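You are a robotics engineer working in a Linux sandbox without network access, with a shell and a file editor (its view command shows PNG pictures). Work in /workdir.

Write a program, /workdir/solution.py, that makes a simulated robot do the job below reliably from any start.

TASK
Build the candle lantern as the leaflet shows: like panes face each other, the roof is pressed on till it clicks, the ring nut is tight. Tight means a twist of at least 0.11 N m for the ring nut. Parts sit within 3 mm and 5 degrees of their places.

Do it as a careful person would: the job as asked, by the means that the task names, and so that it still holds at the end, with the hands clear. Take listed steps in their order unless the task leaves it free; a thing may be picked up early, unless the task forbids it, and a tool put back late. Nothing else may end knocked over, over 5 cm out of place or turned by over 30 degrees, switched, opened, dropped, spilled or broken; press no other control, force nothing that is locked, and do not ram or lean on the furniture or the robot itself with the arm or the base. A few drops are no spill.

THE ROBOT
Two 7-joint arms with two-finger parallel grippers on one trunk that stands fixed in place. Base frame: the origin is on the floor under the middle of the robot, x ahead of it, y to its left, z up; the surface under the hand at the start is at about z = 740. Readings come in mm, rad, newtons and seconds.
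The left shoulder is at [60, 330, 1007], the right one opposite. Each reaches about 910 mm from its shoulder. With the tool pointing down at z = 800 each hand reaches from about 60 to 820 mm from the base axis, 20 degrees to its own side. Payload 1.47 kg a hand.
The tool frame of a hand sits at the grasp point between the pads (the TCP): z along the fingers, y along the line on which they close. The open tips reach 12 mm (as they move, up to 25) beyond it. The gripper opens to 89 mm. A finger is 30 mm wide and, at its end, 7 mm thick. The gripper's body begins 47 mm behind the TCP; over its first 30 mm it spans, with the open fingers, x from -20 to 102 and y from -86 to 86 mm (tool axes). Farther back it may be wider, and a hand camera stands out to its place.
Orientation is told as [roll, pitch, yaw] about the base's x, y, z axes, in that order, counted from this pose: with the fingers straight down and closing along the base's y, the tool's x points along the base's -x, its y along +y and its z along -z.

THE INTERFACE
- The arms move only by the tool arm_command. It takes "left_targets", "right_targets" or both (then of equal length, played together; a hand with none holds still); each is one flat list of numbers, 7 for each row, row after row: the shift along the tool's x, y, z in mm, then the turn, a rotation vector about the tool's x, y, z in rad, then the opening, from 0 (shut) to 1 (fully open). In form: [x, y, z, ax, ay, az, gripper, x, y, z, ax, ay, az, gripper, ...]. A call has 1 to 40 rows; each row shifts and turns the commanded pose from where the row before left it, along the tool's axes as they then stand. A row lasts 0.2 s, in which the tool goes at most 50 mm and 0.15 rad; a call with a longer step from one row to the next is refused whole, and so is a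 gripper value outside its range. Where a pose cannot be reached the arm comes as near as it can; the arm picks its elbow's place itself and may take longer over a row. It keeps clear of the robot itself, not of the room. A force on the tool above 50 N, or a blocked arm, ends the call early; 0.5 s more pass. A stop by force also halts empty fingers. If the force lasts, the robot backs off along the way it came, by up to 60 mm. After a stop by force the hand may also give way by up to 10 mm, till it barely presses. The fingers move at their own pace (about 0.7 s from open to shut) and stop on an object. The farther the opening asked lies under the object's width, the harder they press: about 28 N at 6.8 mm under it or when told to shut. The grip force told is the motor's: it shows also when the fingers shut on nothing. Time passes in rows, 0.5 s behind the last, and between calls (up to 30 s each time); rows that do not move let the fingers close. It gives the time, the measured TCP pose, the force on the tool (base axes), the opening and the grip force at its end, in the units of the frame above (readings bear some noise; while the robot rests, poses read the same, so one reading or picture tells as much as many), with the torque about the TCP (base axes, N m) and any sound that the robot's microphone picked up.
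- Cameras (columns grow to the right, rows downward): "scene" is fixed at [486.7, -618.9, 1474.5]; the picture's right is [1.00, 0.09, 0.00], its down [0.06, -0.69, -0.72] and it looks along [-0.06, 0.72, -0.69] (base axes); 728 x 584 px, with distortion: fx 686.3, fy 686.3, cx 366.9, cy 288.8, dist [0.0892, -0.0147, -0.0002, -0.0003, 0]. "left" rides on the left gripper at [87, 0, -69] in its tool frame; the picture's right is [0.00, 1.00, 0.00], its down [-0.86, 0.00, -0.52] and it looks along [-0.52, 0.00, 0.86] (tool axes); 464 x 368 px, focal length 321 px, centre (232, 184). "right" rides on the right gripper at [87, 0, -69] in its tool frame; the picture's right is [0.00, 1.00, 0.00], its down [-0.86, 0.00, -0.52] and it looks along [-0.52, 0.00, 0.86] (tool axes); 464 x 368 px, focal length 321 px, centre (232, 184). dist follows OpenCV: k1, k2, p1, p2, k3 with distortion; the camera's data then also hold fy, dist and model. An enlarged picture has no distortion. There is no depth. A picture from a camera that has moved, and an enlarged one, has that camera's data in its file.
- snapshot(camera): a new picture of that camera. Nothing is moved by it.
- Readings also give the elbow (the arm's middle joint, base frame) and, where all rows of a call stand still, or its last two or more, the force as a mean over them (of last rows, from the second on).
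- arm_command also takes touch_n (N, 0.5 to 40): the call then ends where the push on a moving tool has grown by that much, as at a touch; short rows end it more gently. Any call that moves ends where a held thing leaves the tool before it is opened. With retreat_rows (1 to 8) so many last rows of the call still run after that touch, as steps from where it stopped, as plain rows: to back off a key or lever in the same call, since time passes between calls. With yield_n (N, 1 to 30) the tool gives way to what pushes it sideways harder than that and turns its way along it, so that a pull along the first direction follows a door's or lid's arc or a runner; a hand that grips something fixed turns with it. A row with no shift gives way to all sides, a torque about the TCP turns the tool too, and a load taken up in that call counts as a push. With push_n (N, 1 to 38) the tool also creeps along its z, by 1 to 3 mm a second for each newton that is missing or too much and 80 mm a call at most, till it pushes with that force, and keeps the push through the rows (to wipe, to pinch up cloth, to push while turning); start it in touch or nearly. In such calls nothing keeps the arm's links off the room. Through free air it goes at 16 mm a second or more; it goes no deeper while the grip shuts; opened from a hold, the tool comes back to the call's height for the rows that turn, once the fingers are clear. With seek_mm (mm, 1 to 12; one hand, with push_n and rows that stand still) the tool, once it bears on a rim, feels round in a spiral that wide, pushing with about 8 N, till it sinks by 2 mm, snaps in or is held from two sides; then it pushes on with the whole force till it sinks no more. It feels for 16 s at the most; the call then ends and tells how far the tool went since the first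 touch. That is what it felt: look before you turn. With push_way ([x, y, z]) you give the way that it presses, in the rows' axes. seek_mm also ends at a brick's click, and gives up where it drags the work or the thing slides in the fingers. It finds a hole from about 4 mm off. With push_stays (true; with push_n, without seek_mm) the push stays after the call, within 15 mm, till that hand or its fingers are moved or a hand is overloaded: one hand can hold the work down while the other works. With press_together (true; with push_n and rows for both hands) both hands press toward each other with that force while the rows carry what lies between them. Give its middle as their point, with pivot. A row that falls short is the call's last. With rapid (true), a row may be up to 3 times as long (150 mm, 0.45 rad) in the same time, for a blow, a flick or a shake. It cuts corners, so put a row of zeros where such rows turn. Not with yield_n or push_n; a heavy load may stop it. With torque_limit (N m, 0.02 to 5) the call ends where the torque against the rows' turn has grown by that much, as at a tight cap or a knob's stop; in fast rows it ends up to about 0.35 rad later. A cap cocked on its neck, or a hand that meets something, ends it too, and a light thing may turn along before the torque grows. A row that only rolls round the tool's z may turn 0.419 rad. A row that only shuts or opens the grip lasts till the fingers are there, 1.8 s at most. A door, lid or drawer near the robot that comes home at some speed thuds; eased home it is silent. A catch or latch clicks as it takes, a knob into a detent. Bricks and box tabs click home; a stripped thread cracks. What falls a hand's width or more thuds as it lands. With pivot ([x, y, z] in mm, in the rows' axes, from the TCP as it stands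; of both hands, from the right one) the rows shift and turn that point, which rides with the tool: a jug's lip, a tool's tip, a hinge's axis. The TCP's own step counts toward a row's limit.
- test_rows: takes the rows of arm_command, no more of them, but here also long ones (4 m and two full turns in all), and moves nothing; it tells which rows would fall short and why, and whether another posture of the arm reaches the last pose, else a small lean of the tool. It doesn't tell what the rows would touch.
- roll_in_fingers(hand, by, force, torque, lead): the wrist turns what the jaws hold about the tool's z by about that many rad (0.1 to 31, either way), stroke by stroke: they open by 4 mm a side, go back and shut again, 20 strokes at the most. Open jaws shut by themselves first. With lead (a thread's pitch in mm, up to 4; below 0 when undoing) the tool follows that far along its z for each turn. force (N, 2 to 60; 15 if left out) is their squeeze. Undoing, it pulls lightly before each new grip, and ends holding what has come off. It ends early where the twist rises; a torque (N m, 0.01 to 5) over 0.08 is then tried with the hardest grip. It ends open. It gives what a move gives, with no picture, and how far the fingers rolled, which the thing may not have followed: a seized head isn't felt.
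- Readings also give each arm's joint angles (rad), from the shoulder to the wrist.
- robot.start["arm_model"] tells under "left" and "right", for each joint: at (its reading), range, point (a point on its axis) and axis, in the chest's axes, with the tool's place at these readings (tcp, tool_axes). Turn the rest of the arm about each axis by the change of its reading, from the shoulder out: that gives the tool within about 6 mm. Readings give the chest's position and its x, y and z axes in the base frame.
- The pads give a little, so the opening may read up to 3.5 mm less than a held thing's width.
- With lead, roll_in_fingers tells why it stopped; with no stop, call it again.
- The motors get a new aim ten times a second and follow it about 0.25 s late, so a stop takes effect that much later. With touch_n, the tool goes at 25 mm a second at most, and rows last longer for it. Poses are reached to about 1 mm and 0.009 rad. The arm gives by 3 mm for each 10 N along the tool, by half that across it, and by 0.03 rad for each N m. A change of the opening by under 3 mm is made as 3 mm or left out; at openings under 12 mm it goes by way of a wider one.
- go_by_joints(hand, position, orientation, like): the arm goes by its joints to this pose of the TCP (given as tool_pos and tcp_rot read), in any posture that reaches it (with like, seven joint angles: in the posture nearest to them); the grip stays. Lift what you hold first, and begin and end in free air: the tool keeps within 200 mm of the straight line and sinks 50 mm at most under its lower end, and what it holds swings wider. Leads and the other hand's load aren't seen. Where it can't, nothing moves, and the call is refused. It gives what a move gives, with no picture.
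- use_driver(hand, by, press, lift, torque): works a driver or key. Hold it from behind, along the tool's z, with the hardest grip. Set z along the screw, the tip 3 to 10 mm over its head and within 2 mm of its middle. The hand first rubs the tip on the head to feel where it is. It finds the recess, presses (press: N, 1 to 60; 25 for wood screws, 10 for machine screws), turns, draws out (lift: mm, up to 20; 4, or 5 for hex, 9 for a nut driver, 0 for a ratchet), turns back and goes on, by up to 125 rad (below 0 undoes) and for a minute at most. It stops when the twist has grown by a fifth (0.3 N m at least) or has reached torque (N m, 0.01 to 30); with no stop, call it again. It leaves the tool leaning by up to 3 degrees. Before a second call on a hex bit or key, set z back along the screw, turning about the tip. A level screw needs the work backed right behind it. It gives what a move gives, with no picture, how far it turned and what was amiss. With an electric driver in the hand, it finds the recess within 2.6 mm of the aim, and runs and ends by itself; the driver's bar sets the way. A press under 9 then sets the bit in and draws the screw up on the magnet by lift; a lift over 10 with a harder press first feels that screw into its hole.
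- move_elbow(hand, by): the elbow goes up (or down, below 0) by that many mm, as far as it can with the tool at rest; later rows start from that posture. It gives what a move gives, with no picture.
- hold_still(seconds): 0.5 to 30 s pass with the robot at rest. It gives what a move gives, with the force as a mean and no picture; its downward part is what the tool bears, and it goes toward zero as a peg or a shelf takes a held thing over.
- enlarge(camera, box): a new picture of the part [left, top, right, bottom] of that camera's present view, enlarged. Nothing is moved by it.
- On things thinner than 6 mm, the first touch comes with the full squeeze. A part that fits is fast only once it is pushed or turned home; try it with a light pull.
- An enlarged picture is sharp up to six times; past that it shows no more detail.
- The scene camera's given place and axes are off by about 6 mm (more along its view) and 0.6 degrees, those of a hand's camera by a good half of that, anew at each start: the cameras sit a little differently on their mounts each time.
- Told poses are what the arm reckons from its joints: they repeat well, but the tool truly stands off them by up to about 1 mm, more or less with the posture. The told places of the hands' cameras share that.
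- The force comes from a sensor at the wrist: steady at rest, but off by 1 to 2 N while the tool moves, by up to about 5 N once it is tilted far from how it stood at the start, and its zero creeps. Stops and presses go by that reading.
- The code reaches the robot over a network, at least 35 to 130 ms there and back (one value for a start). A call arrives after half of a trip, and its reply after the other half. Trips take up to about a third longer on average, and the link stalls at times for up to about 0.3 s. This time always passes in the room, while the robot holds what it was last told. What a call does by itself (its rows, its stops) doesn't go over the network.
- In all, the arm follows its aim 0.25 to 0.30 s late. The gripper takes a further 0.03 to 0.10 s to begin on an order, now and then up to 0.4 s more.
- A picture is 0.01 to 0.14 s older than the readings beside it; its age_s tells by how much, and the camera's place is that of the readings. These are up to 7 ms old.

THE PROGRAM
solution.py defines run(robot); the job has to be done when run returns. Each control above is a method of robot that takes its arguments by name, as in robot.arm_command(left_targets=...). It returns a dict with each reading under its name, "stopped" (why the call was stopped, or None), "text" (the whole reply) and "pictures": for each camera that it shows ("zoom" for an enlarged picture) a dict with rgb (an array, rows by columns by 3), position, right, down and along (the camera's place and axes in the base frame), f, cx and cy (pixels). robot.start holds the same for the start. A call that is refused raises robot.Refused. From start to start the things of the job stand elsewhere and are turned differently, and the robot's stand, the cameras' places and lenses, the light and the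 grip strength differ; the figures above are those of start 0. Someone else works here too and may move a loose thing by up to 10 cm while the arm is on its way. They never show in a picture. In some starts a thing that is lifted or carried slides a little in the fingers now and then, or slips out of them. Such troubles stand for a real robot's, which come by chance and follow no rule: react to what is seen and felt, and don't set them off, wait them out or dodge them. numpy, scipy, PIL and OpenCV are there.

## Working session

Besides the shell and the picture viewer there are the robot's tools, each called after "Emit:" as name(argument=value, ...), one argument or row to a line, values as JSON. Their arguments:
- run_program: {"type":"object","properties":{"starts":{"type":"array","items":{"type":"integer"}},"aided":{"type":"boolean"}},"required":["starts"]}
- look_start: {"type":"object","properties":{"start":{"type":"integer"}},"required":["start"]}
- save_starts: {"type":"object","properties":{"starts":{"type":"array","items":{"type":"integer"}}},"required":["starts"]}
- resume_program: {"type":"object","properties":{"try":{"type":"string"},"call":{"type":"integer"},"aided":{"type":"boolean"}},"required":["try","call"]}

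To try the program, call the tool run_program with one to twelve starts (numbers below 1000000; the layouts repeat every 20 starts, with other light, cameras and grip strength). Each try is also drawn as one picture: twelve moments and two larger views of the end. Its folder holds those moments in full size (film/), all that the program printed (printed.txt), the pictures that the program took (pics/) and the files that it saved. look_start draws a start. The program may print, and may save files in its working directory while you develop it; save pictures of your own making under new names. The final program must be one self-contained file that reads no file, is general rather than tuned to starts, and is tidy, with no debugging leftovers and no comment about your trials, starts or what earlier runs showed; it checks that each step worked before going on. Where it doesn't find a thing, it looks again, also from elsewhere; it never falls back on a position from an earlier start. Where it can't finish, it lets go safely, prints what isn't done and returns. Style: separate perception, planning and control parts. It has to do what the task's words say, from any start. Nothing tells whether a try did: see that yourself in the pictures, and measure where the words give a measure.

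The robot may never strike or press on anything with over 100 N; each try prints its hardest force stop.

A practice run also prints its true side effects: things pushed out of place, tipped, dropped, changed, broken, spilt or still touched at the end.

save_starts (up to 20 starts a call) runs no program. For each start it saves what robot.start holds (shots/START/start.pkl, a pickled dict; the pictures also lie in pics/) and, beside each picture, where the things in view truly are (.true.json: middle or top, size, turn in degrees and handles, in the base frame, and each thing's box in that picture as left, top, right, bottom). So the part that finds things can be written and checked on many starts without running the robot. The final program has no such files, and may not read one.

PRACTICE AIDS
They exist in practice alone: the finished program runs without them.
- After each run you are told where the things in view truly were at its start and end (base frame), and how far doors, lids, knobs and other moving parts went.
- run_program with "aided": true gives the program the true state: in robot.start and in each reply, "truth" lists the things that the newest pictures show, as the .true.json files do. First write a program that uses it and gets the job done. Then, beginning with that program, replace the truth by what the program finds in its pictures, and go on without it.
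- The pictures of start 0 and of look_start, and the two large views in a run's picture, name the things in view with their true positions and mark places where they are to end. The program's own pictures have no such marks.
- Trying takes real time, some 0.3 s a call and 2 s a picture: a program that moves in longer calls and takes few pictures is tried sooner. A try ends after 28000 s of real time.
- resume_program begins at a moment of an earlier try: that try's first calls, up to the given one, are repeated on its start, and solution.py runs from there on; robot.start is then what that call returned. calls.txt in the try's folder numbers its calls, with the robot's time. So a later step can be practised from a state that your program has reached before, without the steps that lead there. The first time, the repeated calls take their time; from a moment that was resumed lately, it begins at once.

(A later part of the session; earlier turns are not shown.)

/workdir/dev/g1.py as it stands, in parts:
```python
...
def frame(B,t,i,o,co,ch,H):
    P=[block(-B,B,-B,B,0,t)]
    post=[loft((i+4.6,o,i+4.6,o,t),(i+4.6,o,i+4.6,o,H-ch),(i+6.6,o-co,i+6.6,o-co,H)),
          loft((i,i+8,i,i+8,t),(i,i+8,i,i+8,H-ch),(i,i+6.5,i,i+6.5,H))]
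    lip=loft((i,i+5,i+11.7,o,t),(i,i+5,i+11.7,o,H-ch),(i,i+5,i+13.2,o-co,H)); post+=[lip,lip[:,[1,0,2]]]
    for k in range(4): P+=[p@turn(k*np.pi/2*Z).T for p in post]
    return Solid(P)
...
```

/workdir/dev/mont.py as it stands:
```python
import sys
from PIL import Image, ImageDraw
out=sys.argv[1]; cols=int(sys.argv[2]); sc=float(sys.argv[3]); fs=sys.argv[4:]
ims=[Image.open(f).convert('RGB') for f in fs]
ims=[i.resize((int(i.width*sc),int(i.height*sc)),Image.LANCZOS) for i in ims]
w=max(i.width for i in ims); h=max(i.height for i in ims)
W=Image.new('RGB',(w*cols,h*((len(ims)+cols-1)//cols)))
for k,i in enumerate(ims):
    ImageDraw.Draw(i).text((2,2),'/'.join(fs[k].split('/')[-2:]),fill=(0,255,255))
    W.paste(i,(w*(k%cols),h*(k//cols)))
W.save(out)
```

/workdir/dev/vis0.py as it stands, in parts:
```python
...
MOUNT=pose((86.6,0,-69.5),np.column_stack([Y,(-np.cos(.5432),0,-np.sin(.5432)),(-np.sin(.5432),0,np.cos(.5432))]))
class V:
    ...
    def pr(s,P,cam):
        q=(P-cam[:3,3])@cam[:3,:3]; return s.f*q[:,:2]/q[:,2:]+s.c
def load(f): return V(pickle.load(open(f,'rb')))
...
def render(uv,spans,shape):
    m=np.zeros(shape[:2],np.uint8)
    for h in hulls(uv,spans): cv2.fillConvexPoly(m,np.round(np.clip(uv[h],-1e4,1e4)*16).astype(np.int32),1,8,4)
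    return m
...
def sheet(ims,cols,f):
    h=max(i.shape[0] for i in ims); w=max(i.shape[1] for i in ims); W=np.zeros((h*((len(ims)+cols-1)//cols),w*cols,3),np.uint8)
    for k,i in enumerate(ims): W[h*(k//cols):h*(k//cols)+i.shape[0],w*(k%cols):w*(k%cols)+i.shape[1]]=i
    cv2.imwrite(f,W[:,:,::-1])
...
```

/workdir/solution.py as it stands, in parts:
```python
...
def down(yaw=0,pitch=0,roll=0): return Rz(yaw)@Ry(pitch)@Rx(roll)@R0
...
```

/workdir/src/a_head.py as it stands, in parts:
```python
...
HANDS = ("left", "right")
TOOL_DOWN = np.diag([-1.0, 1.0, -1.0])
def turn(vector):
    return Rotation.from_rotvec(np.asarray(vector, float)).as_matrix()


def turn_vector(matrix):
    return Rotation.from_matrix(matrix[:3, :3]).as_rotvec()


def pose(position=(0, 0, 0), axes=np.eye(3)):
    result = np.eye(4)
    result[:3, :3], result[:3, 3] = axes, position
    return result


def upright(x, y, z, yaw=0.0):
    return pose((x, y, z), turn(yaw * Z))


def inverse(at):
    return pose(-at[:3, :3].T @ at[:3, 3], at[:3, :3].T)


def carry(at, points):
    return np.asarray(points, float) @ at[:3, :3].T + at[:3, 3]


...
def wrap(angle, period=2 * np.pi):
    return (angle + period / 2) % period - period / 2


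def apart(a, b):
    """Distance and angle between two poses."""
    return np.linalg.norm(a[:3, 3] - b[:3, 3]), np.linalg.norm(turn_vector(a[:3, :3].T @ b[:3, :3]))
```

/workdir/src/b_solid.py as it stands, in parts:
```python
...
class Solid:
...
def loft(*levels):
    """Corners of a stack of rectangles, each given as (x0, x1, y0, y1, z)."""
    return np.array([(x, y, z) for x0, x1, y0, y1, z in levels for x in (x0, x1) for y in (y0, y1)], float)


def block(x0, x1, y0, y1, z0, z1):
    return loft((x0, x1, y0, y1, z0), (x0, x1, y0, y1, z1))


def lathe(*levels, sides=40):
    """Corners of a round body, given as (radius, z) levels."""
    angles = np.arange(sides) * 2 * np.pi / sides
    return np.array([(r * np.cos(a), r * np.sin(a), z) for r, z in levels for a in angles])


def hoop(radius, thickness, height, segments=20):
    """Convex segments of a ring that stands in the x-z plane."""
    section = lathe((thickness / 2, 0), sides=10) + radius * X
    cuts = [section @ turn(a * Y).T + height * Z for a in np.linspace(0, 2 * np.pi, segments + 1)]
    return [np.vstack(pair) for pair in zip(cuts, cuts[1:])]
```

View /workdir/view/a.png

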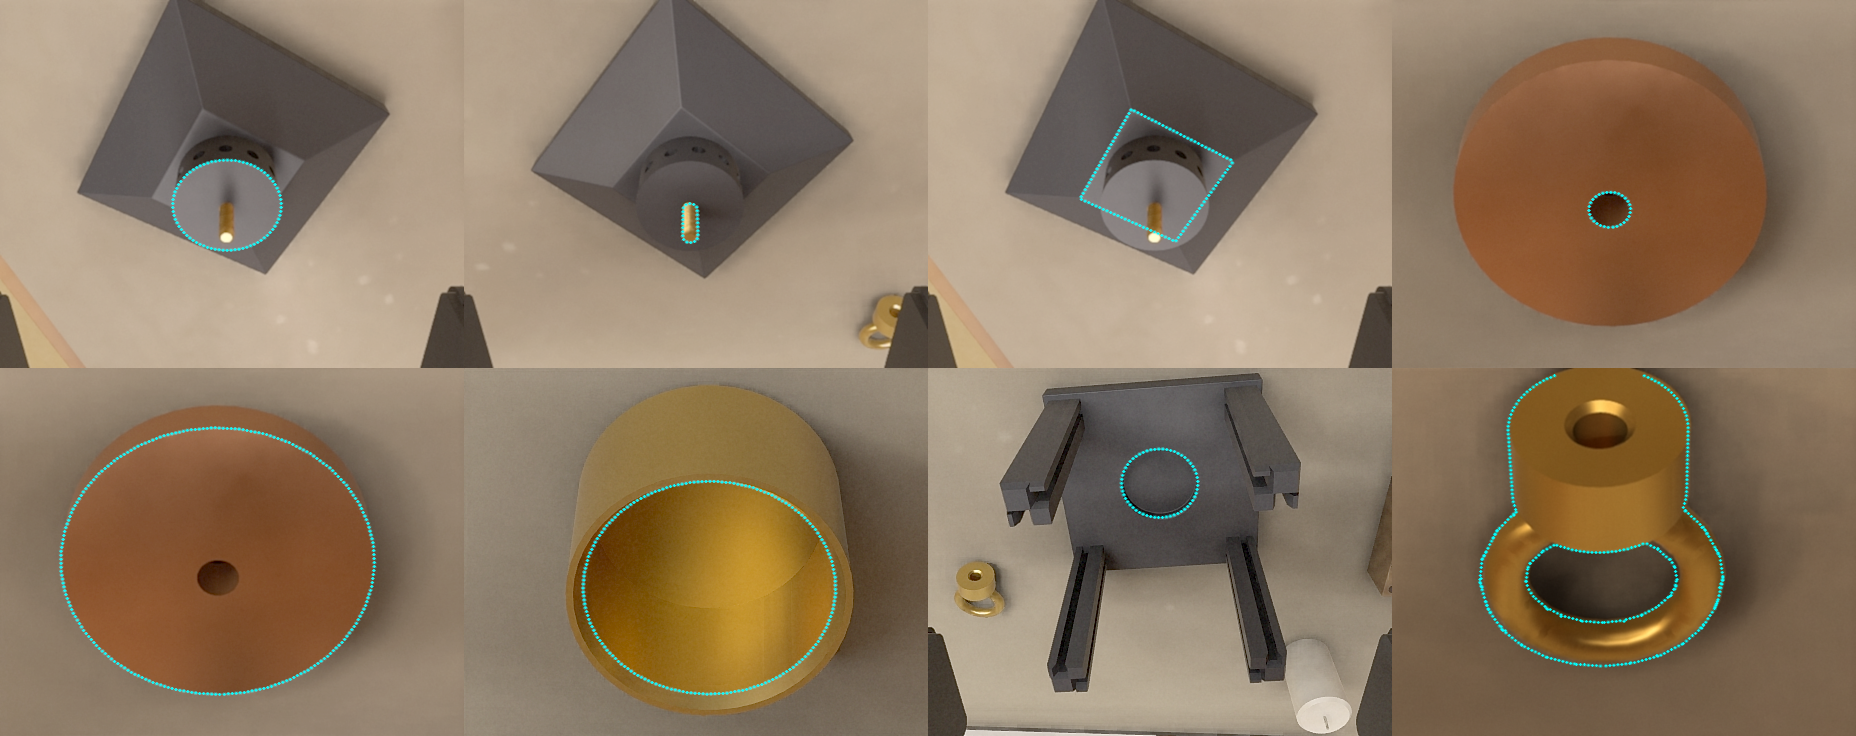

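```bash
cd /workdir && cat >> src/b_solid.py <<'EOF'
def square(half, z):
    return -half, half, -half, half, z


def frame_pieces():
    lip = loft((36.2, 41.2, 47.9, 52.2, 12), (36.2, 41.2, 47.9, 52.2, 104.6), (36.2, 41.2, 49.4, 51, 108))
    post = [loft((41, 52.2, 41, 52.2, 12), (41, 52.2, 41, 52.2, 104.6), (42.8, 51, 42.8, 51, 108)),
            loft((36.2, 44.2, 36.2, 44.2, 12), (36.2, 44.2, 36.2, 44.2, 104.6), (36.2, 42.7, 36.2, 42.7, 108)),
            lip, lip[:, [1, 0, 2]]]
    return [loft(square(55, 0), square(55, 11.8))] + [
        piece @ turn(k * np.pi / 2 * Z).T for k in range(4) for piece in post]


FRAME = Solid(frame_pieces())
CUP = Solid([lathe((19.2, 0), (20.05, 1), (20.05, 28))])
CANDLE = Solid([lathe((16, 0), (17.03, 1.5), (17.03, 52.4), (15, 54))])
PANE = Solid([block(-40.5, 40.5, -1.5, 1.5, 0, 93)])
STUD = Solid([lathe((3, 56), (3, 75.2), (2.3, 76), sides=20)])
ROOF = Solid([loft(square(55.6, 0), square(55.6, 10.3), square(25, 34.3)), lathe((22, 34.3), (22, 56))])
COWL = Solid([lathe((28.05, 0), (28.05, 9), (5, 12))])
NUT = Solid([lathe((11.02, 0), (11.02, 10.8), (6.7, 13.6))] + hoop(13.05, 6.2, 27.5))
RACK = Solid([block(-52.5, 52.5, -100, 100, 0, 24)])

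FULL_OPENING = 88.9


def finger_advance(width):
    """How much farther the finger tips reach at this opening than when fully open."""
    return np.sqrt(55.0 ** 2 - (width / 2 - 9) ** 2) - 42.04


def finger_reach(width):
    return 12.0 + finger_advance(width)


def both_fingers(pieces, width):
    pieces = [piece + (0, width / 2, finger_advance(width)) for piece in pieces]
    return pieces + [piece * (1, -1, 1) for piece in pieces]


def finger_plate(half_width, y0, y1, tip, corner):
    outline = [(side * (half_width - corner + corner * np.cos(a)), tip - corner + corner * np.sin(a))
               for side in (1, -1) for a in np.linspace(0, np.pi / 2, 5)]
    return np.array([(x, y, z) for x, z in outline + [(half_width, -25), (-half_width, -25)] for y in (y0, y1)])


def finger_tips(width):
    """The pads and their plates in the tool frame, exact enough to calibrate a camera on."""
    return Solid(both_fingers([finger_plate(14.76, 0.08, 2.5, 10.72, 2.87),
                               finger_plate(16.02, 2.08, 7.03, 11.97, 3.94)], width))


def finger_roots(width):
    """Bounds of the fingers' backs and links in the tool frame."""
    return Solid(both_fingers([block(-17, 17, 5, 14, -27, -4), block(-20, 20, -2, 23, -42, -24),
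                               block(-20, 20, 8, 40, -56, -36)], width))


EOF
cat > src/f_arm.py <<'EOF'
# ======================================================================================
# Control: the arms
# ======================================================================================

class Setback(Exception):
    """A step did not work out; the message says what was seen or felt."""


class Link:
    """The line to the robot; keeps the newest readings and the sounds heard."""

    def __init__(self, robot):
        self.robot = robot
        self.reading = robot.start
        self.sounds = []

    def call(self, control, **arguments):
        reply = getattr(self.robot, control)(**arguments)
        if "left_tool_pos" in reply:
            self.reading = reply
        self.sounds += [str(value) for key, value in reply.items() if "sound" in key and value]
        return reply


def heading_and_lean(axes):
    """Splits the tool's orientation into a turn about the vertical and a lean from straight down."""
    _, _, z, w = Rotation.from_matrix(axes @ TOOL_DOWN).as_quat()
    heading = wrap(2 * np.arctan2(z, w))
    return heading, turn_vector(turn(-heading * Z) @ axes @ TOOL_DOWN)


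def tool_pose(position, heading, lean=(0, 0, 0)):
    return pose(position, turn(heading * Z) @ turn(lean) @ TOOL_DOWN)


class Arm:
    """Moves one hand through poses. The robot's rows are relative, so the commanded pose is kept here."""
    MID_HEADING = np.radians(130)

    def __init__(self, link, hand):
        self.link, self.hand = link, hand
        self.side = 1 if hand == "left" else -1
        self.shoulder = np.add(link.reading["chest position"], link.reading["arm_model"][hand]["point"][0])
        self.aim = self.measured()
        self.heading = self.wound(heading_and_lean(self.aim[:3, :3])[0])
        self.opening = FULL_OPENING

    def read(self, name):
        return self.link.reading[f"{self.hand}_{name}"]

    def measured(self):
        return pose(self.read("tool_pos"), Rotation.from_euler("xyz", self.read("tcp_rot")).as_matrix() @ TOOL_DOWN)

    @property
    def width(self):
        return self.read("grip_width")

    def wound(self, heading, near=None):
        """The heading, give or take a full turn, that the wrist reaches without passing its stop."""
        if near is not None and abs(wrap(heading - near)) < 0.4:
            return near + wrap(heading - near)
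        return self.side * self.MID_HEADING + wrap(heading - self.side * self.MID_HEADING)

    def trace(self, goals, step, swing):
        """Rows without the opening, and the last heading, for straight moves through the goals."""
        rows, at, heading = [], self.aim, self.heading
        for goal in goals:
            lean, start = heading_and_lean(at[:3, :3])[1], at[:3, 3]
            to_heading, to_lean = heading_and_lean(goal[:3, :3])
            to_heading = self.wound(to_heading, heading)
            angle = abs(to_heading - heading) + np.linalg.norm(to_lean - lean)
            count = int(np.ceil(max(np.linalg.norm(goal[:3, 3] - start) / step, angle / swing, 1e-3)))
            for share in np.arange(1, count + 1) / count:
                following = tool_pose(start + share * (goal[:3, 3] - start), heading + share * (to_heading - heading),
                                      lean + share * (to_lean - lean))
                change = inverse(at) @ following
                rows.append([*change[:3, 3], *turn_vector(change)])
                at = following
            heading = to_heading
        return rows, heading

    def targets(self, rows):
        return {f"{self.hand}_targets": [float(value) for row in rows
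                                         for value in (*row, min(1.0, self.opening / FULL_OPENING))]}

    def can_follow(self, *goals):
        rows, _ = self.trace(goals, 1000.0, 0.8)
        reply = self.link.call("test_rows", **self.targets(rows[:40]))
        return not any("fall short" in key for key in reply)

    def run(self, rows, **options):
        """Plays rows. Returns why they ended early, or None."""
        for first in range(0, len(rows), 40):
            chunk = rows[first:first + 40]
            reply = self.link.call("arm_command", **self.targets(chunk), **options)
            for row in chunk:
                self.retarget(self.aim @ pose(row[:3], turn(row[3:])))
            distance, angle = apart(self.aim, self.measured())
            reason = reply["stopped"] or ("the arm fell short" if distance > 6 or angle > 0.04 else None)
            if reason or "push_n" in options:
                self.retarget(self.measured())
            if reason:
                return reason
        return None

    def retarget(self, aim):
        self.aim = aim
        self.heading += wrap(heading_and_lean(aim[:3, :3])[0] - self.heading)

    def move(self, *goals, step=45.0, swing=0.14, opening=None):
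        """Moves through free air."""
        if opening is not None:
            self.opening = opening
        reason = self.run(self.trace(goals, step, swing)[0] + [[0] * 6])
        if reason:
            raise Setback(f"the {self.hand} hand was stopped on its way ({reason})")

    def grip(self, opening):
        self.opening = opening
        return self.run([[0] * 6] * 2)


EOF
cat > dev/dbg.py <<'EOF'
import pickle as _pk
class Dbg:
    """development only: logs every call"""
    def __init__(s,r):
        s.r=r; s.start=r.start; s.Refused=r.Refused; s.f=open('log.txt','w'); s.n=0; s.pics=[]; s.last=r.start
        _pk.dump({k:v for k,v in r.start.items() if k!='pictures'},open('start.pkl','wb'))
        global LOG; LOG=s
    def say(s,*a): s.f.write('      # '+' '.join(str(x) for x in a)+'\n'); s.f.flush()
    def __getattr__(s,name):
        def f(**k):
            r=getattr(s.r,name)(**k); s.n+=1
            hs=[h for h in('left','right') if h+'_targets' in k or k.get('hand')==h]
            opt={a:b for a,b in k.items() if not a.endswith('_targets')}
            if 'left_tool_pos' in r: s.last=r
            known=('stopped','text','t','truth','pictures','chest position','chest axes')
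            extra={a:b for a,b in r.items() if a not in known and not a.startswith(('left_','right_')) and 'allow' not in a}
            line=f"{s.n} {r.get('t','')} {name} {opt if opt else ''}"
            for h in hs:
                line+=f" {h[0].upper()}x{len(k.get(h+'_targets',[]))//7}"
                if h+'_tool_pos' in r: line+=f" {r[h+'_tool_pos']} {r[h+'_tcp_rot']} F{r[h+'_contact_force']} T{r[h+'_ft_torque']} w{r[h+'_grip_width']}/{r[h+'_finger_force']} q7 {r[h+'_joint angles'][6]}"
            if r.get('stopped'): line+=f" STOP {r['stopped']}"
            if extra: line+=f" {extra}"
            if name=='test_rows' and not extra: line+=' '+r['text'][:80]
            s.f.write(line+'\n'); s.f.flush()
            if name in('snapshot','enlarge'):
                _pk.dump(dict(reading={a:b for a,b in s.last.items() if a not in('pictures','text','truth','arm_model')},truth=r.get('truth'),args=k,pic={a:b for a,b in list(r['pictures'].values())[0].items() if a!='rgb'}),open(f'p{s.n:03d}.pkl','wb'))
            return r
        return f
np.set_printoptions(precision=2,suppress=True,linewidth=200)
EOF
cat > dev/e4.py <<'EOF'
def run(robot):
    robot=Dbg(robot); link=Link(robot); arms=[Arm(link,h) for h in HANDS]
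    for a in arms:
        a.move(tool_pose((340,a.side*470,1020),a.side*0.6,(0,.25,0)))
        link.call('enlarge',camera=a.hand,box=[0,215,193,368]); link.call('enlarge',camera=a.hand,box=[271,215,464,368])
        a.grip(36.0); a.grip(36.0)
        r=link.call('enlarge',camera=a.hand,box=[116,184,348,368])
    LOG.say(r['text'],list(r))
    for a in arms:
        for y,w in((350,30),(130,88.9)):
            a.move(tool_pose((370,a.side*y,1120),0.0,(0,.26,0)),opening=w)
            link.call('snapshot',camera=a.hand)
        a.move(tool_pose((340,a.side*470,1020),a.side*0.6,(0,.25,0)))
EOF
cat src/a_head.py src/b_solid.py src/f_arm.py dev/dbg.py dev/e4.py > solution.py
```

```text
(no output)
```

Emit:
run_program(
  starts=[0,1,2,3,4,5,6,7,8,9],
  aided=true,
)

```text
start 0: the program ran to its end; ended at 22 s after 22 calls; force stops 0; side effects: none; picture: runs/005_start0/film.png
truly, at the start (base frame, mm): lantern frame middle [506.0, 11.0, 794.0], turned 123.0 degrees; votive cup middle [387.0, 96.0, 754.0], turned -173.0 degrees; votive candle middle [357.0, 21.0, 767.0], turned 155.0 degrees; orange glass pane middle [474.0, 288.0, 792.0], turned 0.0 degrees; green glass pane middle [474.0, 184.0, 792.0], turned 0.0 degrees; orange glass pane middle [474.0, 236.0, 792.0], turned 0.0 degrees; green glass pane middle [474.0, 132.0, 792.0], turned 0.0 degrees; copper cowl middle [334.0, -99.0, 746.0], turned 159.0 degrees; lantern roof middle [455.0, -146.0, 778.0], turned 173.0 degrees; ring nut middle [303.0, -190.0, 748.0], turned -139.0 degrees; leaflet middle [771.0, -38.0, 873.0], turned -73.0 degrees
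truly, at the end (base frame, mm): lantern frame middle [506.0, 11.0, 794.0], turned 123.0 degrees; votive cup middle [387.0, 96.0, 754.0], turned -173.0 degrees; votive candle middle [357.0, 21.0, 767.0], turned 155.0 degrees; orange glass pane middle [474.0, 288.0, 792.0], turned 0.0 degrees; green glass pane middle [474.0, 184.0, 792.0], turned 0.0 degrees; orange glass pane middle [474.0, 236.0, 792.0], turned 0.0 degrees; green glass pane middle [474.0, 132.0, 792.0], turned 0.0 degrees; copper cowl middle [334.0, -99.0, 746.0], turned 159.0 degrees; lantern roof middle [455.0, -146.0, 778.0], turned 173.0 degrees; ring nut middle [303.0, -190.0, 748.0], turned -139.0 degrees

start 1: the program ran to its end; ended at 24 s after 22 calls; force stops 0; side effects: none; picture: runs/005_start1/film.png
truly, at the start (base frame, mm): lantern frame middle [435.0, -139.0, 794.0], turned 112.0 degrees; votive cup middle [336.0, 177.0, 754.0], turned -31.0 degrees; votive candle middle [321.0, 78.0, 767.0], turned -43.0 degrees; orange glass pane middle [424.0, 188.0, 792.0], turned 0.0 degrees; green glass pane middle [424.0, 84.0, 792.0], turned 0.0 degrees; orange glass pane middle [424.0, 136.0, 792.0], turned 0.0 degrees; green glass pane middle [424.0, 32.0, 792.0], turned 0.0 degrees; copper cowl middle [292.0, -8.0, 746.0], turned 16.0 degrees; lantern roof middle [280.0, -227.0, 778.0], turned 4.0 degrees; ring nut middle [445.0, -314.0, 748.0], turned -160.0 degrees; leaflet middle [673.0, -64.0, 873.0], turned -96.0 degrees
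truly, at the end (base frame, mm): lantern frame middle [435.0, -139.0, 794.0], turned 112.0 degrees; votive cup middle [336.0, 177.0, 754.0], turned -31.0 degrees; votive candle middle [321.0, 78.0, 767.0], turned -43.0 degrees; orange glass pane middle [424.0, 188.0, 792.0], turned 0.0 degrees; green glass pane middle [424.0, 84.0, 792.0], turned 0.0 degrees; orange glass pane middle [424.0, 136.0, 792.0], turned 0.0 degrees; green glass pane middle [424.0, 32.0, 792.0], turned 0.0 degrees; copper cowl middle [292.0, -8.0, 746.0], turned 16.0 degrees; lantern roof middle [280.0, -227.0, 778.0], turned 4.0 degrees; ring nut middle [445.0, -314.0, 748.0], turned -160.0 degrees

start 2: the program ran to its end; ended at 27 s after 22 calls; force stops 0; side effects: none; picture: runs/005_start2/film.png
truly, at the start (base frame, mm): lantern frame middle [617.0, 29.0, 794.0], turned -112.0 degrees; votive cup middle [522.0, 407.0, 754.0], turned 24.0 degrees; votive candle middle [332.0, 17.0, 767.0], turned -139.0 degrees; orange glass pane middle [524.0, 338.0, 792.0], turned 0.0 degrees; green glass pane middle [524.0, 234.0, 792.0], turned 0.0 degrees; orange glass pane middle [524.0, 286.0, 792.0], turned 0.0 degrees; green glass pane middle [524.0, 182.0, 792.0], turned 0.0 degrees; copper cowl middle [495.0, 66.0, 746.0], turned 170.0 degrees; lantern roof middle [483.0, -179.0, 778.0], turned -61.0 degrees; ring nut middle [417.0, 91.0, 748.0], turned 53.0 degrees
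truly, at the end (base frame, mm): lantern frame middle [617.0, 29.0, 794.0], turned -112.0 degrees; votive cup middle [522.0, 407.0, 754.0], turned 24.0 degrees; votive candle middle [332.0, 17.0, 767.0], turned -139.0 degrees; orange glass pane middle [524.0, 338.0, 792.0], turned 0.0 degrees; green glass pane middle [524.0, 234.0, 792.0], turned 0.0 degrees; orange glass pane middle [524.0, 286.0, 792.0], turned 0.0 degrees; green glass pane middle [524.0, 182.0, 792.0], turned 0.0 degrees; copper cowl middle [495.0, 66.0, 746.0], turned 170.0 degrees; lantern roof middle [483.0, -179.0, 778.0], turned -61.0 degrees; ring nut middle [417.0, 91.0, 748.0], turned 53.0 degrees

start 3: the program ran to its end; ended at 23 s after 22 calls; force stops 0; side effects: none; picture: runs/005_start3/film.png
truly, at the start (base frame, mm): lantern frame middle [574.0, -33.0, 794.0], turned 168.0 degrees; votive cup middle [610.0, 170.0, 754.0], turned 102.0 degrees; votive candle middle [395.0, -165.0, 767.0], turned -73.0 degrees; orange glass pane middle [524.0, 238.0, 792.0], turned 0.0 degrees; green glass pane middle [524.0, 134.0, 792.0], turned 0.0 degrees; orange glass pane middle [524.0, 186.0, 792.0], turned 0.0 degrees; green glass pane middle [524.0, 82.0, 792.0], turned 0.0 degrees; copper cowl middle [487.0, -214.0, 746.0], turned 100.0 degrees; lantern roof middle [404.0, -10.0, 778.0], turned 112.0 degrees; ring nut middle [498.0, -322.0, 748.0], turned -113.0 degrees
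truly, at the end (base frame, mm): lantern frame middle [574.0, -33.0, 794.0], turned 168.0 degrees; votive cup middle [610.0, 170.0, 754.0], turned 102.0 degrees; votive candle middle [395.0, -165.0, 767.0], turned -73.0 degrees; orange glass pane middle [524.0, 238.0, 792.0], turned 0.0 degrees; green glass pane middle [524.0, 134.0, 792.0], turned 0.0 degrees; orange glass pane middle [524.0, 186.0, 792.0], turned 0.0 degrees; green glass pane middle [524.0, 82.0, 792.0], turned 0.0 degrees; copper cowl middle [487.0, -214.0, 746.0], turned 100.0 degrees; lantern roof middle [404.0, -10.0, 778.0], turned 112.0 degrees; ring nut middle [498.0, -322.0, 748.0], turned -113.0 degrees

start 4: the program ran to its end; ended at 23 s after 22 calls; force stops 0; side effects: none; picture: runs/005_start4/film.png
truly, at the start (base frame, mm): lantern frame middle [455.0, 30.0, 794.0], turned 66.0 degrees; votive cup middle [530.0, -114.0, 754.0], turned -38.0 degrees; votive candle middle [295.0, 150.0, 767.0], turned 75.0 degrees; orange glass pane middle [474.0, 288.0, 792.0], turned 0.0 degrees; green glass pane middle [474.0, 184.0, 792.0], turned 0.0 degrees; orange glass pane middle [474.0, 236.0, 792.0], turned 0.0 degrees; green glass pane middle [474.0, 132.0, 792.0], turned 0.0 degrees; copper cowl middle [433.0, -282.0, 746.0], turned -3.0 degrees; lantern roof middle [349.0, -155.0, 778.0], turned 70.0 degrees; ring nut middle [331.0, 19.0, 748.0], turned -32.0 degrees
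truly, at the end (base frame, mm): lantern frame middle [455.0, 30.0, 794.0], turned 66.0 degrees; votive cup middle [530.0, -114.0, 754.0], turned -38.0 degrees; votive candle middle [295.0, 150.0, 767.0], turned 75.0 degrees; orange glass pane middle [474.0, 288.0, 792.0], turned 0.0 degrees; green glass pane middle [474.0, 184.0, 792.0], turned 0.0 degrees; orange glass pane middle [474.0, 236.0, 792.0], turned 0.0 degrees; green glass pane middle [474.0, 132.0, 792.0], turned 0.0 degrees; copper cowl middle [433.0, -282.0, 746.0], turned -3.0 degrees; lantern roof middle [349.0, -155.0, 778.0], turned 70.0 degrees; ring nut middle [331.0, 19.0, 748.0], turned -32.0 degrees

start 5: the program ran to its end; ended at 24 s after 22 calls; force stops 0; side effects: none; picture: runs/005_start5/film.png
truly, at the start (base frame, mm): lantern frame middle [362.0, 71.0, 794.0], turned -99.0 degrees; votive cup middle [564.0, 456.0, 754.0], turned -9.0 degrees; votive candle middle [576.0, 268.0, 767.0], turned 41.0 degrees; orange glass pane middle [474.0, 338.0, 792.0], turned 0.0 degrees; green glass pane middle [474.0, 234.0, 792.0], turned 0.0 degrees; orange glass pane middle [474.0, 286.0, 792.0], turned 0.0 degrees; green glass pane middle [474.0, 182.0, 792.0], turned 0.0 degrees; copper cowl middle [453.0, -72.0, 746.0], turned 117.0 degrees; lantern roof middle [323.0, -94.0, 778.0], turned -13.0 degrees; ring nut middle [588.0, 90.0, 748.0], turned -139.0 degrees
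truly, at the end (base frame, mm): lantern frame middle [362.0, 71.0, 794.0], turned -99.0 degrees; votive cup middle [564.0, 456.0, 754.0], turned -9.0 degrees; votive candle middle [576.0, 268.0, 767.0], turned 41.0 degrees; orange glass pane middle [474.0, 338.0, 792.0], turned 0.0 degrees; green glass pane middle [474.0, 234.0, 792.0], turned 0.0 degrees; orange glass pane middle [474.0, 286.0, 792.0], turned 0.0 degrees; green glass pane middle [474.0, 182.0, 792.0], turned 0.0 degrees; copper cowl middle [453.0, -72.0, 746.0], turned 117.0 degrees; lantern roof middle [323.0, -94.0, 778.0], turned -13.0 degrees; ring nut middle [588.0, 90.0, 748.0], turned -139.0 degrees

start 6: the program ran to its end; ended at 24 s after 22 calls; force stops 0; side effects: none; picture: runs/005_start6/film.png
truly, at the start (base frame, mm): lantern frame middle [443.0, -34.0, 794.0], turned 170.0 degrees; votive cup middle [339.0, 108.0, 754.0], turned -108.0 degrees; votive candle middle [391.0, 295.0, 767.0], turned -77.0 degrees; orange glass pane middle [424.0, 238.0, 792.0], turned 0.0 degrees; green glass pane middle [424.0, 134.0, 792.0], turned 0.0 degrees; orange glass pane middle [424.0, 186.0, 792.0], turned 0.0 degrees; green glass pane middle [424.0, 82.0, 792.0], turned 0.0 degrees; copper cowl middle [368.0, -379.0, 746.0], turned -91.0 degrees; lantern roof middle [462.0, -247.0, 778.0], turned 12.0 degrees; ring nut middle [237.0, 160.0, 748.0], turned 178.0 degrees; leaflet middle [730.0, 1.0, 873.0], turned -102.0 degrees
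truly, at the end (base frame, mm): lantern frame middle [443.0, -34.0, 794.0], turned 170.0 degrees; votive cup middle [339.0, 108.0, 754.0], turned -108.0 degrees; votive candle middle [391.0, 295.0, 767.0], turned -77.0 degrees; orange glass pane middle [424.0, 238.0, 792.0], turned 0.0 degrees; green glass pane middle [424.0, 134.0, 792.0], turned 0.0 degrees; orange glass pane middle [424.0, 186.0, 792.0], turned 0.0 degrees; green glass pane middle [424.0, 82.0, 792.0], turned 0.0 degrees; copper cowl middle [368.0, -379.0, 746.0], turned -91.0 degrees; lantern roof middle [462.0, -247.0, 778.0], turned 12.0 degrees; ring nut middle [237.0, 160.0, 748.0], turned 178.0 degrees

start 7: the program ran to its end; ended at 24 s after 22 calls; force stops 0; side effects: none; picture: runs/005_start7/film.png
truly, at the start (base frame, mm): lantern frame middle [531.0, 140.0, 794.0], turned 72.0 degrees; votive cup middle [395.0, 56.0, 754.0], turned -175.0 degrees; votive candle middle [306.0, 332.0, 767.0], turned -41.0 degrees; orange glass pane middle [474.0, 388.0, 792.0], turned 0.0 degrees; green glass pane middle [474.0, 284.0, 792.0], turned 0.0 degrees; orange glass pane middle [474.0, 336.0, 792.0], turned 0.0 degrees; green glass pane middle [474.0, 232.0, 792.0], turned 0.0 degrees; copper cowl middle [396.0, 157.0, 746.0], turned 71.0 degrees; lantern roof middle [512.0, -51.0, 778.0], turned 2.0 degrees; ring nut middle [302.0, -39.0, 748.0], turned 95.0 degrees; leaflet middle [757.0, 65.0, 873.0], turned -96.0 degrees
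truly, at the end (base frame, mm): lantern frame middle [531.0, 140.0, 794.0], turned 72.0 degrees; votive cup middle [395.0, 56.0, 754.0], turned -175.0 degrees; votive candle middle [306.0, 332.0, 767.0], turned -41.0 degrees; orange glass pane middle [474.0, 388.0, 792.0], turned 0.0 degrees; green glass pane middle [474.0, 284.0, 792.0], turned 0.0 degrees; orange glass pane middle [474.0, 336.0, 792.0], turned 0.0 degrees; green glass pane middle [474.0, 232.0, 792.0], turned 0.0 degrees; copper cowl middle [396.0, 157.0, 746.0], turned 71.0 degrees; lantern roof middle [512.0, -51.0, 778.0], turned 2.0 degrees; ring nut middle [302.0, -39.0, 748.0], turned 95.0 degrees

start 8: the program ran to its end; ended at 23 s after 22 calls; force stops 0; side effects: none; picture: runs/005_start8/film.png
truly, at the start (base frame, mm): lantern frame middle [542.0, 101.0, 794.0], turned -91.0 degrees; votive cup middle [407.0, 363.0, 754.0], turned 128.0 degrees; votive candle middle [415.0, 237.0, 767.0], turned -164.0 degrees; orange glass pane middle [524.0, 388.0, 792.0], turned 0.0 degrees; green glass pane middle [524.0, 284.0, 792.0], turned 0.0 degrees; orange glass pane middle [524.0, 336.0, 792.0], turned 0.0 degrees; green glass pane middle [524.0, 232.0, 792.0], turned 0.0 degrees; copper cowl middle [376.0, 105.0, 746.0], turned -73.0 degrees; lantern roof middle [607.0, -67.0, 778.0], turned 60.0 degrees; ring nut middle [413.0, -41.0, 748.0], turned -61.0 degrees; leaflet middle [807.0, 30.0, 873.0], turned -91.0 degrees
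truly, at the end (base frame, mm): lantern frame middle [542.0, 101.0, 794.0], turned -91.0 degrees; votive cup middle [407.0, 363.0, 754.0], turned 128.0 degrees; votive candle middle [415.0, 237.0, 767.0], turned -164.0 degrees; orange glass pane middle [524.0, 388.0, 792.0], turned 0.0 degrees; green glass pane middle [524.0, 284.0, 792.0], turned 0.0 degrees; orange glass pane middle [524.0, 336.0, 792.0], turned 0.0 degrees; green glass pane middle [524.0, 232.0, 792.0], turned 0.0 degrees; copper cowl middle [376.0, 105.0, 746.0], turned -73.0 degrees; lantern roof middle [607.0, -67.0, 778.0], turned 60.0 degrees; ring nut middle [413.0, -41.0, 748.0], turned -61.0 degrees

start 9: the program ran to its end; ended at 24 s after 22 calls; force stops 0; side effects: none; picture: runs/005_start9/film.png
truly, at the start (base frame, mm): lantern frame middle [471.0, 151.0, 794.0], turned 1.0 degrees; votive cup middle [477.0, 432.0, 754.0], turned 22.0 degrees; votive candle middle [427.0, 302.0, 767.0], turned 120.0 degrees; orange glass pane middle [524.0, 388.0, 792.0], turned 0.0 degrees; green glass pane middle [524.0, 284.0, 792.0], turned 0.0 degrees; orange glass pane middle [524.0, 336.0, 792.0], turned 0.0 degrees; green glass pane middle [524.0, 232.0, 792.0], turned 0.0 degrees; copper cowl middle [354.0, -12.0, 746.0], turned 155.0 degrees; lantern roof middle [516.0, -39.0, 778.0], turned -9.0 degrees; ring nut middle [493.0, -219.0, 748.0], turned -178.0 degrees
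truly, at the end (base frame, mm): lantern frame middle [471.0, 151.0, 794.0], turned 1.0 degrees; votive cup middle [477.0, 432.0, 754.0], turned 22.0 degrees; votive candle middle [427.0, 302.0, 767.0], turned 120.0 degrees; orange glass pane middle [524.0, 388.0, 792.0], turned 0.0 degrees; green glass pane middle [524.0, 284.0, 792.0], turned 0.0 degrees; orange glass pane middle [524.0, 336.0, 792.0], turned 0.0 degrees; green glass pane middle [524.0, 232.0, 792.0], turned 0.0 degrees; copper cowl middle [354.0, -12.0, 746.0], turned 155.0 degrees; lantern roof middle [516.0, -39.0, 778.0], turned -9.0 degrees; ring nut middle [493.0, -219.0, 748.0], turned -178.0 degrees
```

```bash
cd /workdir; cut -c1-200 runs/005_start0/log.txt | sed -n 1,22p; ls runs/005_start0/pics | tr '\n' ' '; python3 dev/mont.py view/a.png 4 1 $(for s in 0 1 5; do ls runs/005_start$s/pics/0{14,16}_left.png runs/005_start$s/pics/0{21,19}_right.png; done)
```

```text
1 2.3 arm_command  Lx8 [339.8, 469.6, 1020.2] [-0.005, 0.25, 0.6] F[0.3, 0.2, 0.2] T[-0.02, 0.04, 0.0] w88.8/0.1 q7 -2.773
2  enlarge {'camera': 'left', 'box': [0, 215, 193, 368]} {'2.40 times; it has an f, cx and cy of its own': ''}
3  enlarge {'camera': 'left', 'box': [271, 215, 464, 368]} {'2.40 times; it has an f, cx and cy of its own': ''}
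4 3.8 arm_command  Lx2 [339.7, 469.7, 1020.2] [-0.005, 0.25, 0.6] F[0.4, 0.2, 0.0] T[-0.02, 0.05, -0.01] w36.0/0.0 q7 -2.775
5 4.8 arm_command  Lx2 [339.8, 469.7, 1020.2] [-0.005, 0.25, 0.6] F[0.3, 0.2, 0.1] T[-0.03, 0.04, 0.0] w36.0/0.1 q7 -2.775
6  enlarge {'camera': 'left', 'box': [116, 184, 348, 368]} {'2.00 times; it has an f, cx and cy of its own': ''}
7 7.4 arm_command  Rx9 [339.6, -470.0, 1020.0] [0.0, 0.248, -0.602] F[-0.2, 0.1, 0.0] T[-0.02, -0.03, 0.0] w88.8/0.0 q7 -2.395
8  enlarge {'camera': 'right', 'box': [0, 215, 193, 368]} {'2.40 times; it has an f, cx and cy of its own': ''}
9  enlarge {'camera': 'right', 'box': [271, 215, 464, 368]} {'2.40 times; it has an f, cx and cy of its own': ''}
10 9.0 arm_command  Rx2 [339.6, -470.0, 1020.0] [0.0, 0.246, -0.6] F[-0.1, -0.1, 0.0] T[0.01, -0.01, 0.0] w36.0/0.1 q7 -2.395
11 10.0 arm_command  Rx2 [339.6, -470.0, 1020.0] [0.0, 0.246, -0.6] F[-0.1, -0.1, 0.2] T[0.0, -0.01, 0.0] w36.0/0.1 q7 -2.395
12  enlarge {'camera': 'right', 'box': [116, 184, 348, 368]} {'2.00 times; it has an f, cx and cy of its own': ''}
      # 2.00 times; it has an f, cx and cy of its own ['stopped', 'text', '2.00 times; it has an f, cx and cy of its own', 'truth', 'pictures']
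13 11.8 arm_command  Lx6 [369.9, 349.3, 1120.5] [0.0, 0.259, -0.002] F[0.4, -0.1, -0.1] T[0.02, 0.05, -0.01] w30.0/0.1 q7 -3.025
14  snapshot {'camera': 'left'} {'taken': ''}
15 13.8 arm_command  Lx6 [369.6, 130.0, 1119.7] [-0.002, 0.26, 0.0] F[0.2, 0.2, 0.1] T[-0.04, 0.03, 0.01] w88.3/0.1 q7 -2.613
16  snapshot {'camera': 'left'} {'taken': ''}
17 16.2 arm_command  Lx9 [339.4, 470.2, 1019.9] [-0.001, 0.251, 0.598] F[0.6, 0.2, 0.0] T[-0.03, 0.1, -0.02] w88.3/0.1 q7 -2.777
18 17.9 arm_command  Rx6 [370.0, -349.4, 1120.8] [-0.003, 0.258, -0.002] F[-0.4, 0.0, 0.4] T[0.0, -0.09, 0.0] w30.0/0.0 q7 -2.677
19  snapshot {'camera': 'right'} {'taken': ''}
20 19.9 arm_command  Rx6 [369.8, -129.7, 1120.4] [-0.002, 0.258, -0.003] F[0.1, 0.2, -0.3] T[-0.05, 0.01, 0.01] w88.3/0.1 q7 -2.459
21  snapshot {'camera': 'right'} {'taken': ''}
000_left.json 000_left.png 000_right.json 000_right.png 000_scene.json 000_scene.png 002_zoom.json 002_zoom.png 003_zoom.json 003_zoom.png 006_zoom.json 006_zoom.png 009_zoom.json 009_zoom.png 010_zoom.json 010_zoom.png 013_zoom.json 013_zoom.png 015_left.json 015_left.png 018_left.json 018_left.png 021_right.json 021_right.png 024_right.json 024_right.png ls: cannot access 'runs/005_start0/pics/014_left.png': No such file or directory
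ls: cannot access 'runs/005_start0/pics/016_left.png': No such file or directory
ls: cannot access 'runs/005_start0/pics/019_right.png': No such file or directory
ls: cannot access 'runs/005_start1/pics/014_left.png': No such file or directory
ls: cannot access 'runs/005_start1/pics/021_right.png': No such file or directory
ls: cannot access 'runs/005_start1/pics/019_right.png': No such file or directory
ls: cannot access 'runs/005_start5/pics/014_left.png': No such file or directory
ls: cannot access 'runs/005_start5/pics/021_right.png': No such file or directory
ls: cannot access 'runs/005_start5/pics/019_right.png': No such file or directory
```

View /workdir/view/a.png

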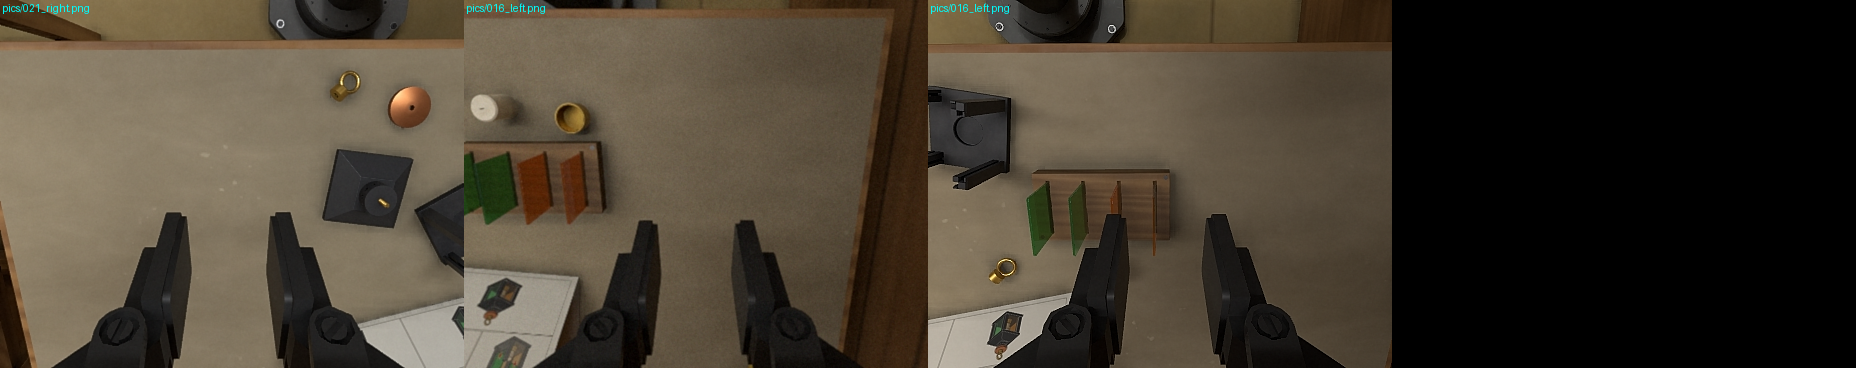

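```bash
cd /workdir && python3 - <<'EOF'
s=open('dev/dbg.py').read()
s=s.replace("pic={a:b for a,b in list(r['pictures'].values())[0].items() if a!='rgb'}),open(f'p{s.n:03d}.pkl','wb'))",
"pic={a:b for a,b in list(r['pictures'].values())[0].items() if a!='rgb'},jpg=None),open(f'p{s.n:03d}.pkl','wb'))")
s=s.replace("and 'allow' not in a}","and 'allow' not in a and 'cx and cy' not in a and a!='taken'}")
open('dev/dbg.py','w').write(s)
EOF
cat > dev/data.py <<'EOF'
import glob,pickle,cv2,numpy as np,json,os
def shots(run):
    """records of a run: reading, truth, args, pic (with rgb), n"""
    P=sorted(glob.glob(run+'/p[0-9][0-9][0-9]*.pkl'),key=lambda f:int(os.path.basename(f)[1:-4])); I=sorted([f for f in glob.glob(run+'/pics/*.png') if not os.path.basename(f).startswith('000_')],key=lambda f:int(os.path.basename(f).split('_')[0]))
    I=I[len(I)-len(P):]; out=[]
    for p,i in zip(P,I):
        d=pickle.load(open(p,'rb')); d['pic']['rgb']=cv2.imread(i)[:,:,::-1].copy(); d['n']=int(os.path.basename(p)[1:-4]); d['file']=i; out.append(d)
    return out
def layout(s):
    th={}
    for c in ['scene','left','right']:
        for t in json.load(open(f'/workdir/shots/{s%20}/pics/000_{c}.true.json'))['things']: th[(t['name'],tuple(t['centre']))]=t
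    return list(th.values())
EOF
cat > dev/c1.py <<'EOF'
exec(open('/workdir/dev/vis0.py').read()); exec(open('/workdir/dev/data.py').read())
SOL={'lantern frame':FRAME,'votive cup':CUP,'votive candle':CANDLE,'orange glass pane':PANE,'green glass pane':PANE,'copper cowl':COWL,'lantern roof':ROOF,'ring nut':NUT,'leaflet':Solid([np.array([(x,y,z) for x in(-190,190) for y,z in((-90,10),(35,250))])])}
def tpose(t):
    c=t['centre']; y=np.radians(t['yaw'])
    if t['name']=='ring nut': return pose(c,turn(y*Z)@turn(np.radians(105)*X))@pose((0,0,-22))
    return upright(c[0],c[1],t['foot_top_z'][0],y)
S={}
for s in range(10):
    L=layout(s); rec=[d for d in shots(f'runs/005_start{s}') if 'box' not in d['args']]
    for d in rec:
        v=V(d['pic']); im=np.log(cv2.GaussianBlur(v.rgb.astype(np.float32),(0,0),.7)+12); F=np.dstack([im[...,0]-im[...,1],im[...,1]-im[...,2],im.mean(2)])
        ref=np.median(F[40:230].reshape(-1,3),0); F-=ref; S.setdefault('ref',[]).append(ref[None])
        ms=[]
        rk=np.mean([t['centre'] for t in L if 'pane' in t['name']],0)
        for t in L: so=SOL[t['name']]; ms.append(render(v.pr(carry(tpose(t),so.points),v.told),so.spans,v.rgb.shape))
        names=[t['name'] for t in L]+['rack']; ms.append(render(v.pr(RACK.points+(*rk[:2],740),v.told),RACK.spans,v.rgb.shape))
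        w=d['reading'][d['args']['camera']+'_grip_width']; fs=Solid(finger_tips(w).pieces+finger_roots(w).pieces); fm=cv2.dilate(render(v.pr(fs.points,MOUNT),fs.spans,v.rgb.shape),np.ones((31,31)))
        for i,(n,m) in enumerate(zip(names,ms)):
            oth=np.any([x for j,x in enumerate(ms[:None if 'pane' not in n else -1]) if j!=i],0).astype(np.uint8)
            k=cv2.erode(m,np.ones((9,9) if n!='ring nut' else (7,7)))&(1-cv2.dilate(oth,np.ones((9,9))))&(1-fm)
            S.setdefault(n,[]).append(F[k>0])
        k=(1-cv2.dilate(np.any(ms,0).astype(np.uint8),np.ones((11,11))))&(1-fm); k[:70]=0; k[230:]=0; k[:,:70]=0; k[:,-100:]=0
        S.setdefault('table',[]).append(F[k>0][::20])
for n,v in S.items():
    a=np.vstack(v); print('%-18s'%n,len(a),*[np.percentile(a[:,i],[2,15,50,85,98]).round(2) for i in range(3)])
R=[d for s in (0,1,5) for d in shots(f'runs/005_start{s}') if 'box' not in d['args']]
sheet([R[i]['pic']['rgb'] for i in (1,3,5,7,9,11,6,10)],4,'view/a.png')
EOF
python3 dev/c1.py
```

```text
ref                40 [0.08 0.1  0.12 0.14 0.17] [0.17 0.18 0.2  0.23 0.26] [4.52 4.6  4.72 4.85 4.89]
lantern frame      126141 [-0.11 -0.1  -0.08 -0.04  0.01] [-0.23 -0.21 -0.19 -0.13 -0.04] [-1.56 -1.07 -0.8  -0.57 -0.25]
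votive cup         7568 [0.1  0.13 0.18 0.28 0.39] [0.45 0.51 0.59 0.92 1.1 ] [-1.22 -0.79 -0.5  -0.09  0.23]
votive candle      9166 [-0.07 -0.06 -0.05 -0.    0.07] [-0.1  -0.09 -0.08 -0.    0.09] [-0.28  0.03  0.51  0.67  0.73]
orange glass pane  16799 [0.15 0.35 0.48 0.55 0.6 ] [0.12 0.38 0.61 0.83 0.94] [-0.97 -0.89 -0.74 -0.59 -0.36]
green glass pane   27502 [-0.58 -0.52 -0.4  -0.12  0.11] [0.1  0.34 0.47 0.59 0.67] [-1.01 -0.9  -0.76 -0.59 -0.27]
copper cowl        18282 [0.07 0.3  0.37 0.4  0.44] [0.1  0.22 0.25 0.29 0.35] [-0.81 -0.59 -0.3   0.25  0.66]
lantern roof       119030 [-0.11 -0.1  -0.08 -0.05 -0.  ] [-0.22 -0.21 -0.19 -0.16 -0.07] [-1.25 -0.97 -0.76 -0.52 -0.31]
ring nut           1657 [-0.09  0.05  0.17  0.21  0.24] [0.14 0.34 0.56 0.66 0.79] [-0.91 -0.63 -0.45  0.24  0.64]
leaflet            85326 [-0.13 -0.08 -0.07 -0.06  0.28] [-0.18 -0.13 -0.12 -0.1   0.17] [-0.91 -0.38  0.32  0.42  0.52]
rack               47886 [0.1  0.12 0.13 0.14 0.16] [0.05 0.07 0.1  0.13 0.18] [-0.81 -0.46 -0.28 -0.12  0.02]
table              70851 [-0.02 -0.01 -0.    0.01  0.15] [-0.02 -0.01 -0.    0.01  0.18] [-0.38 -0.03  0.05  0.13  0.25]
```

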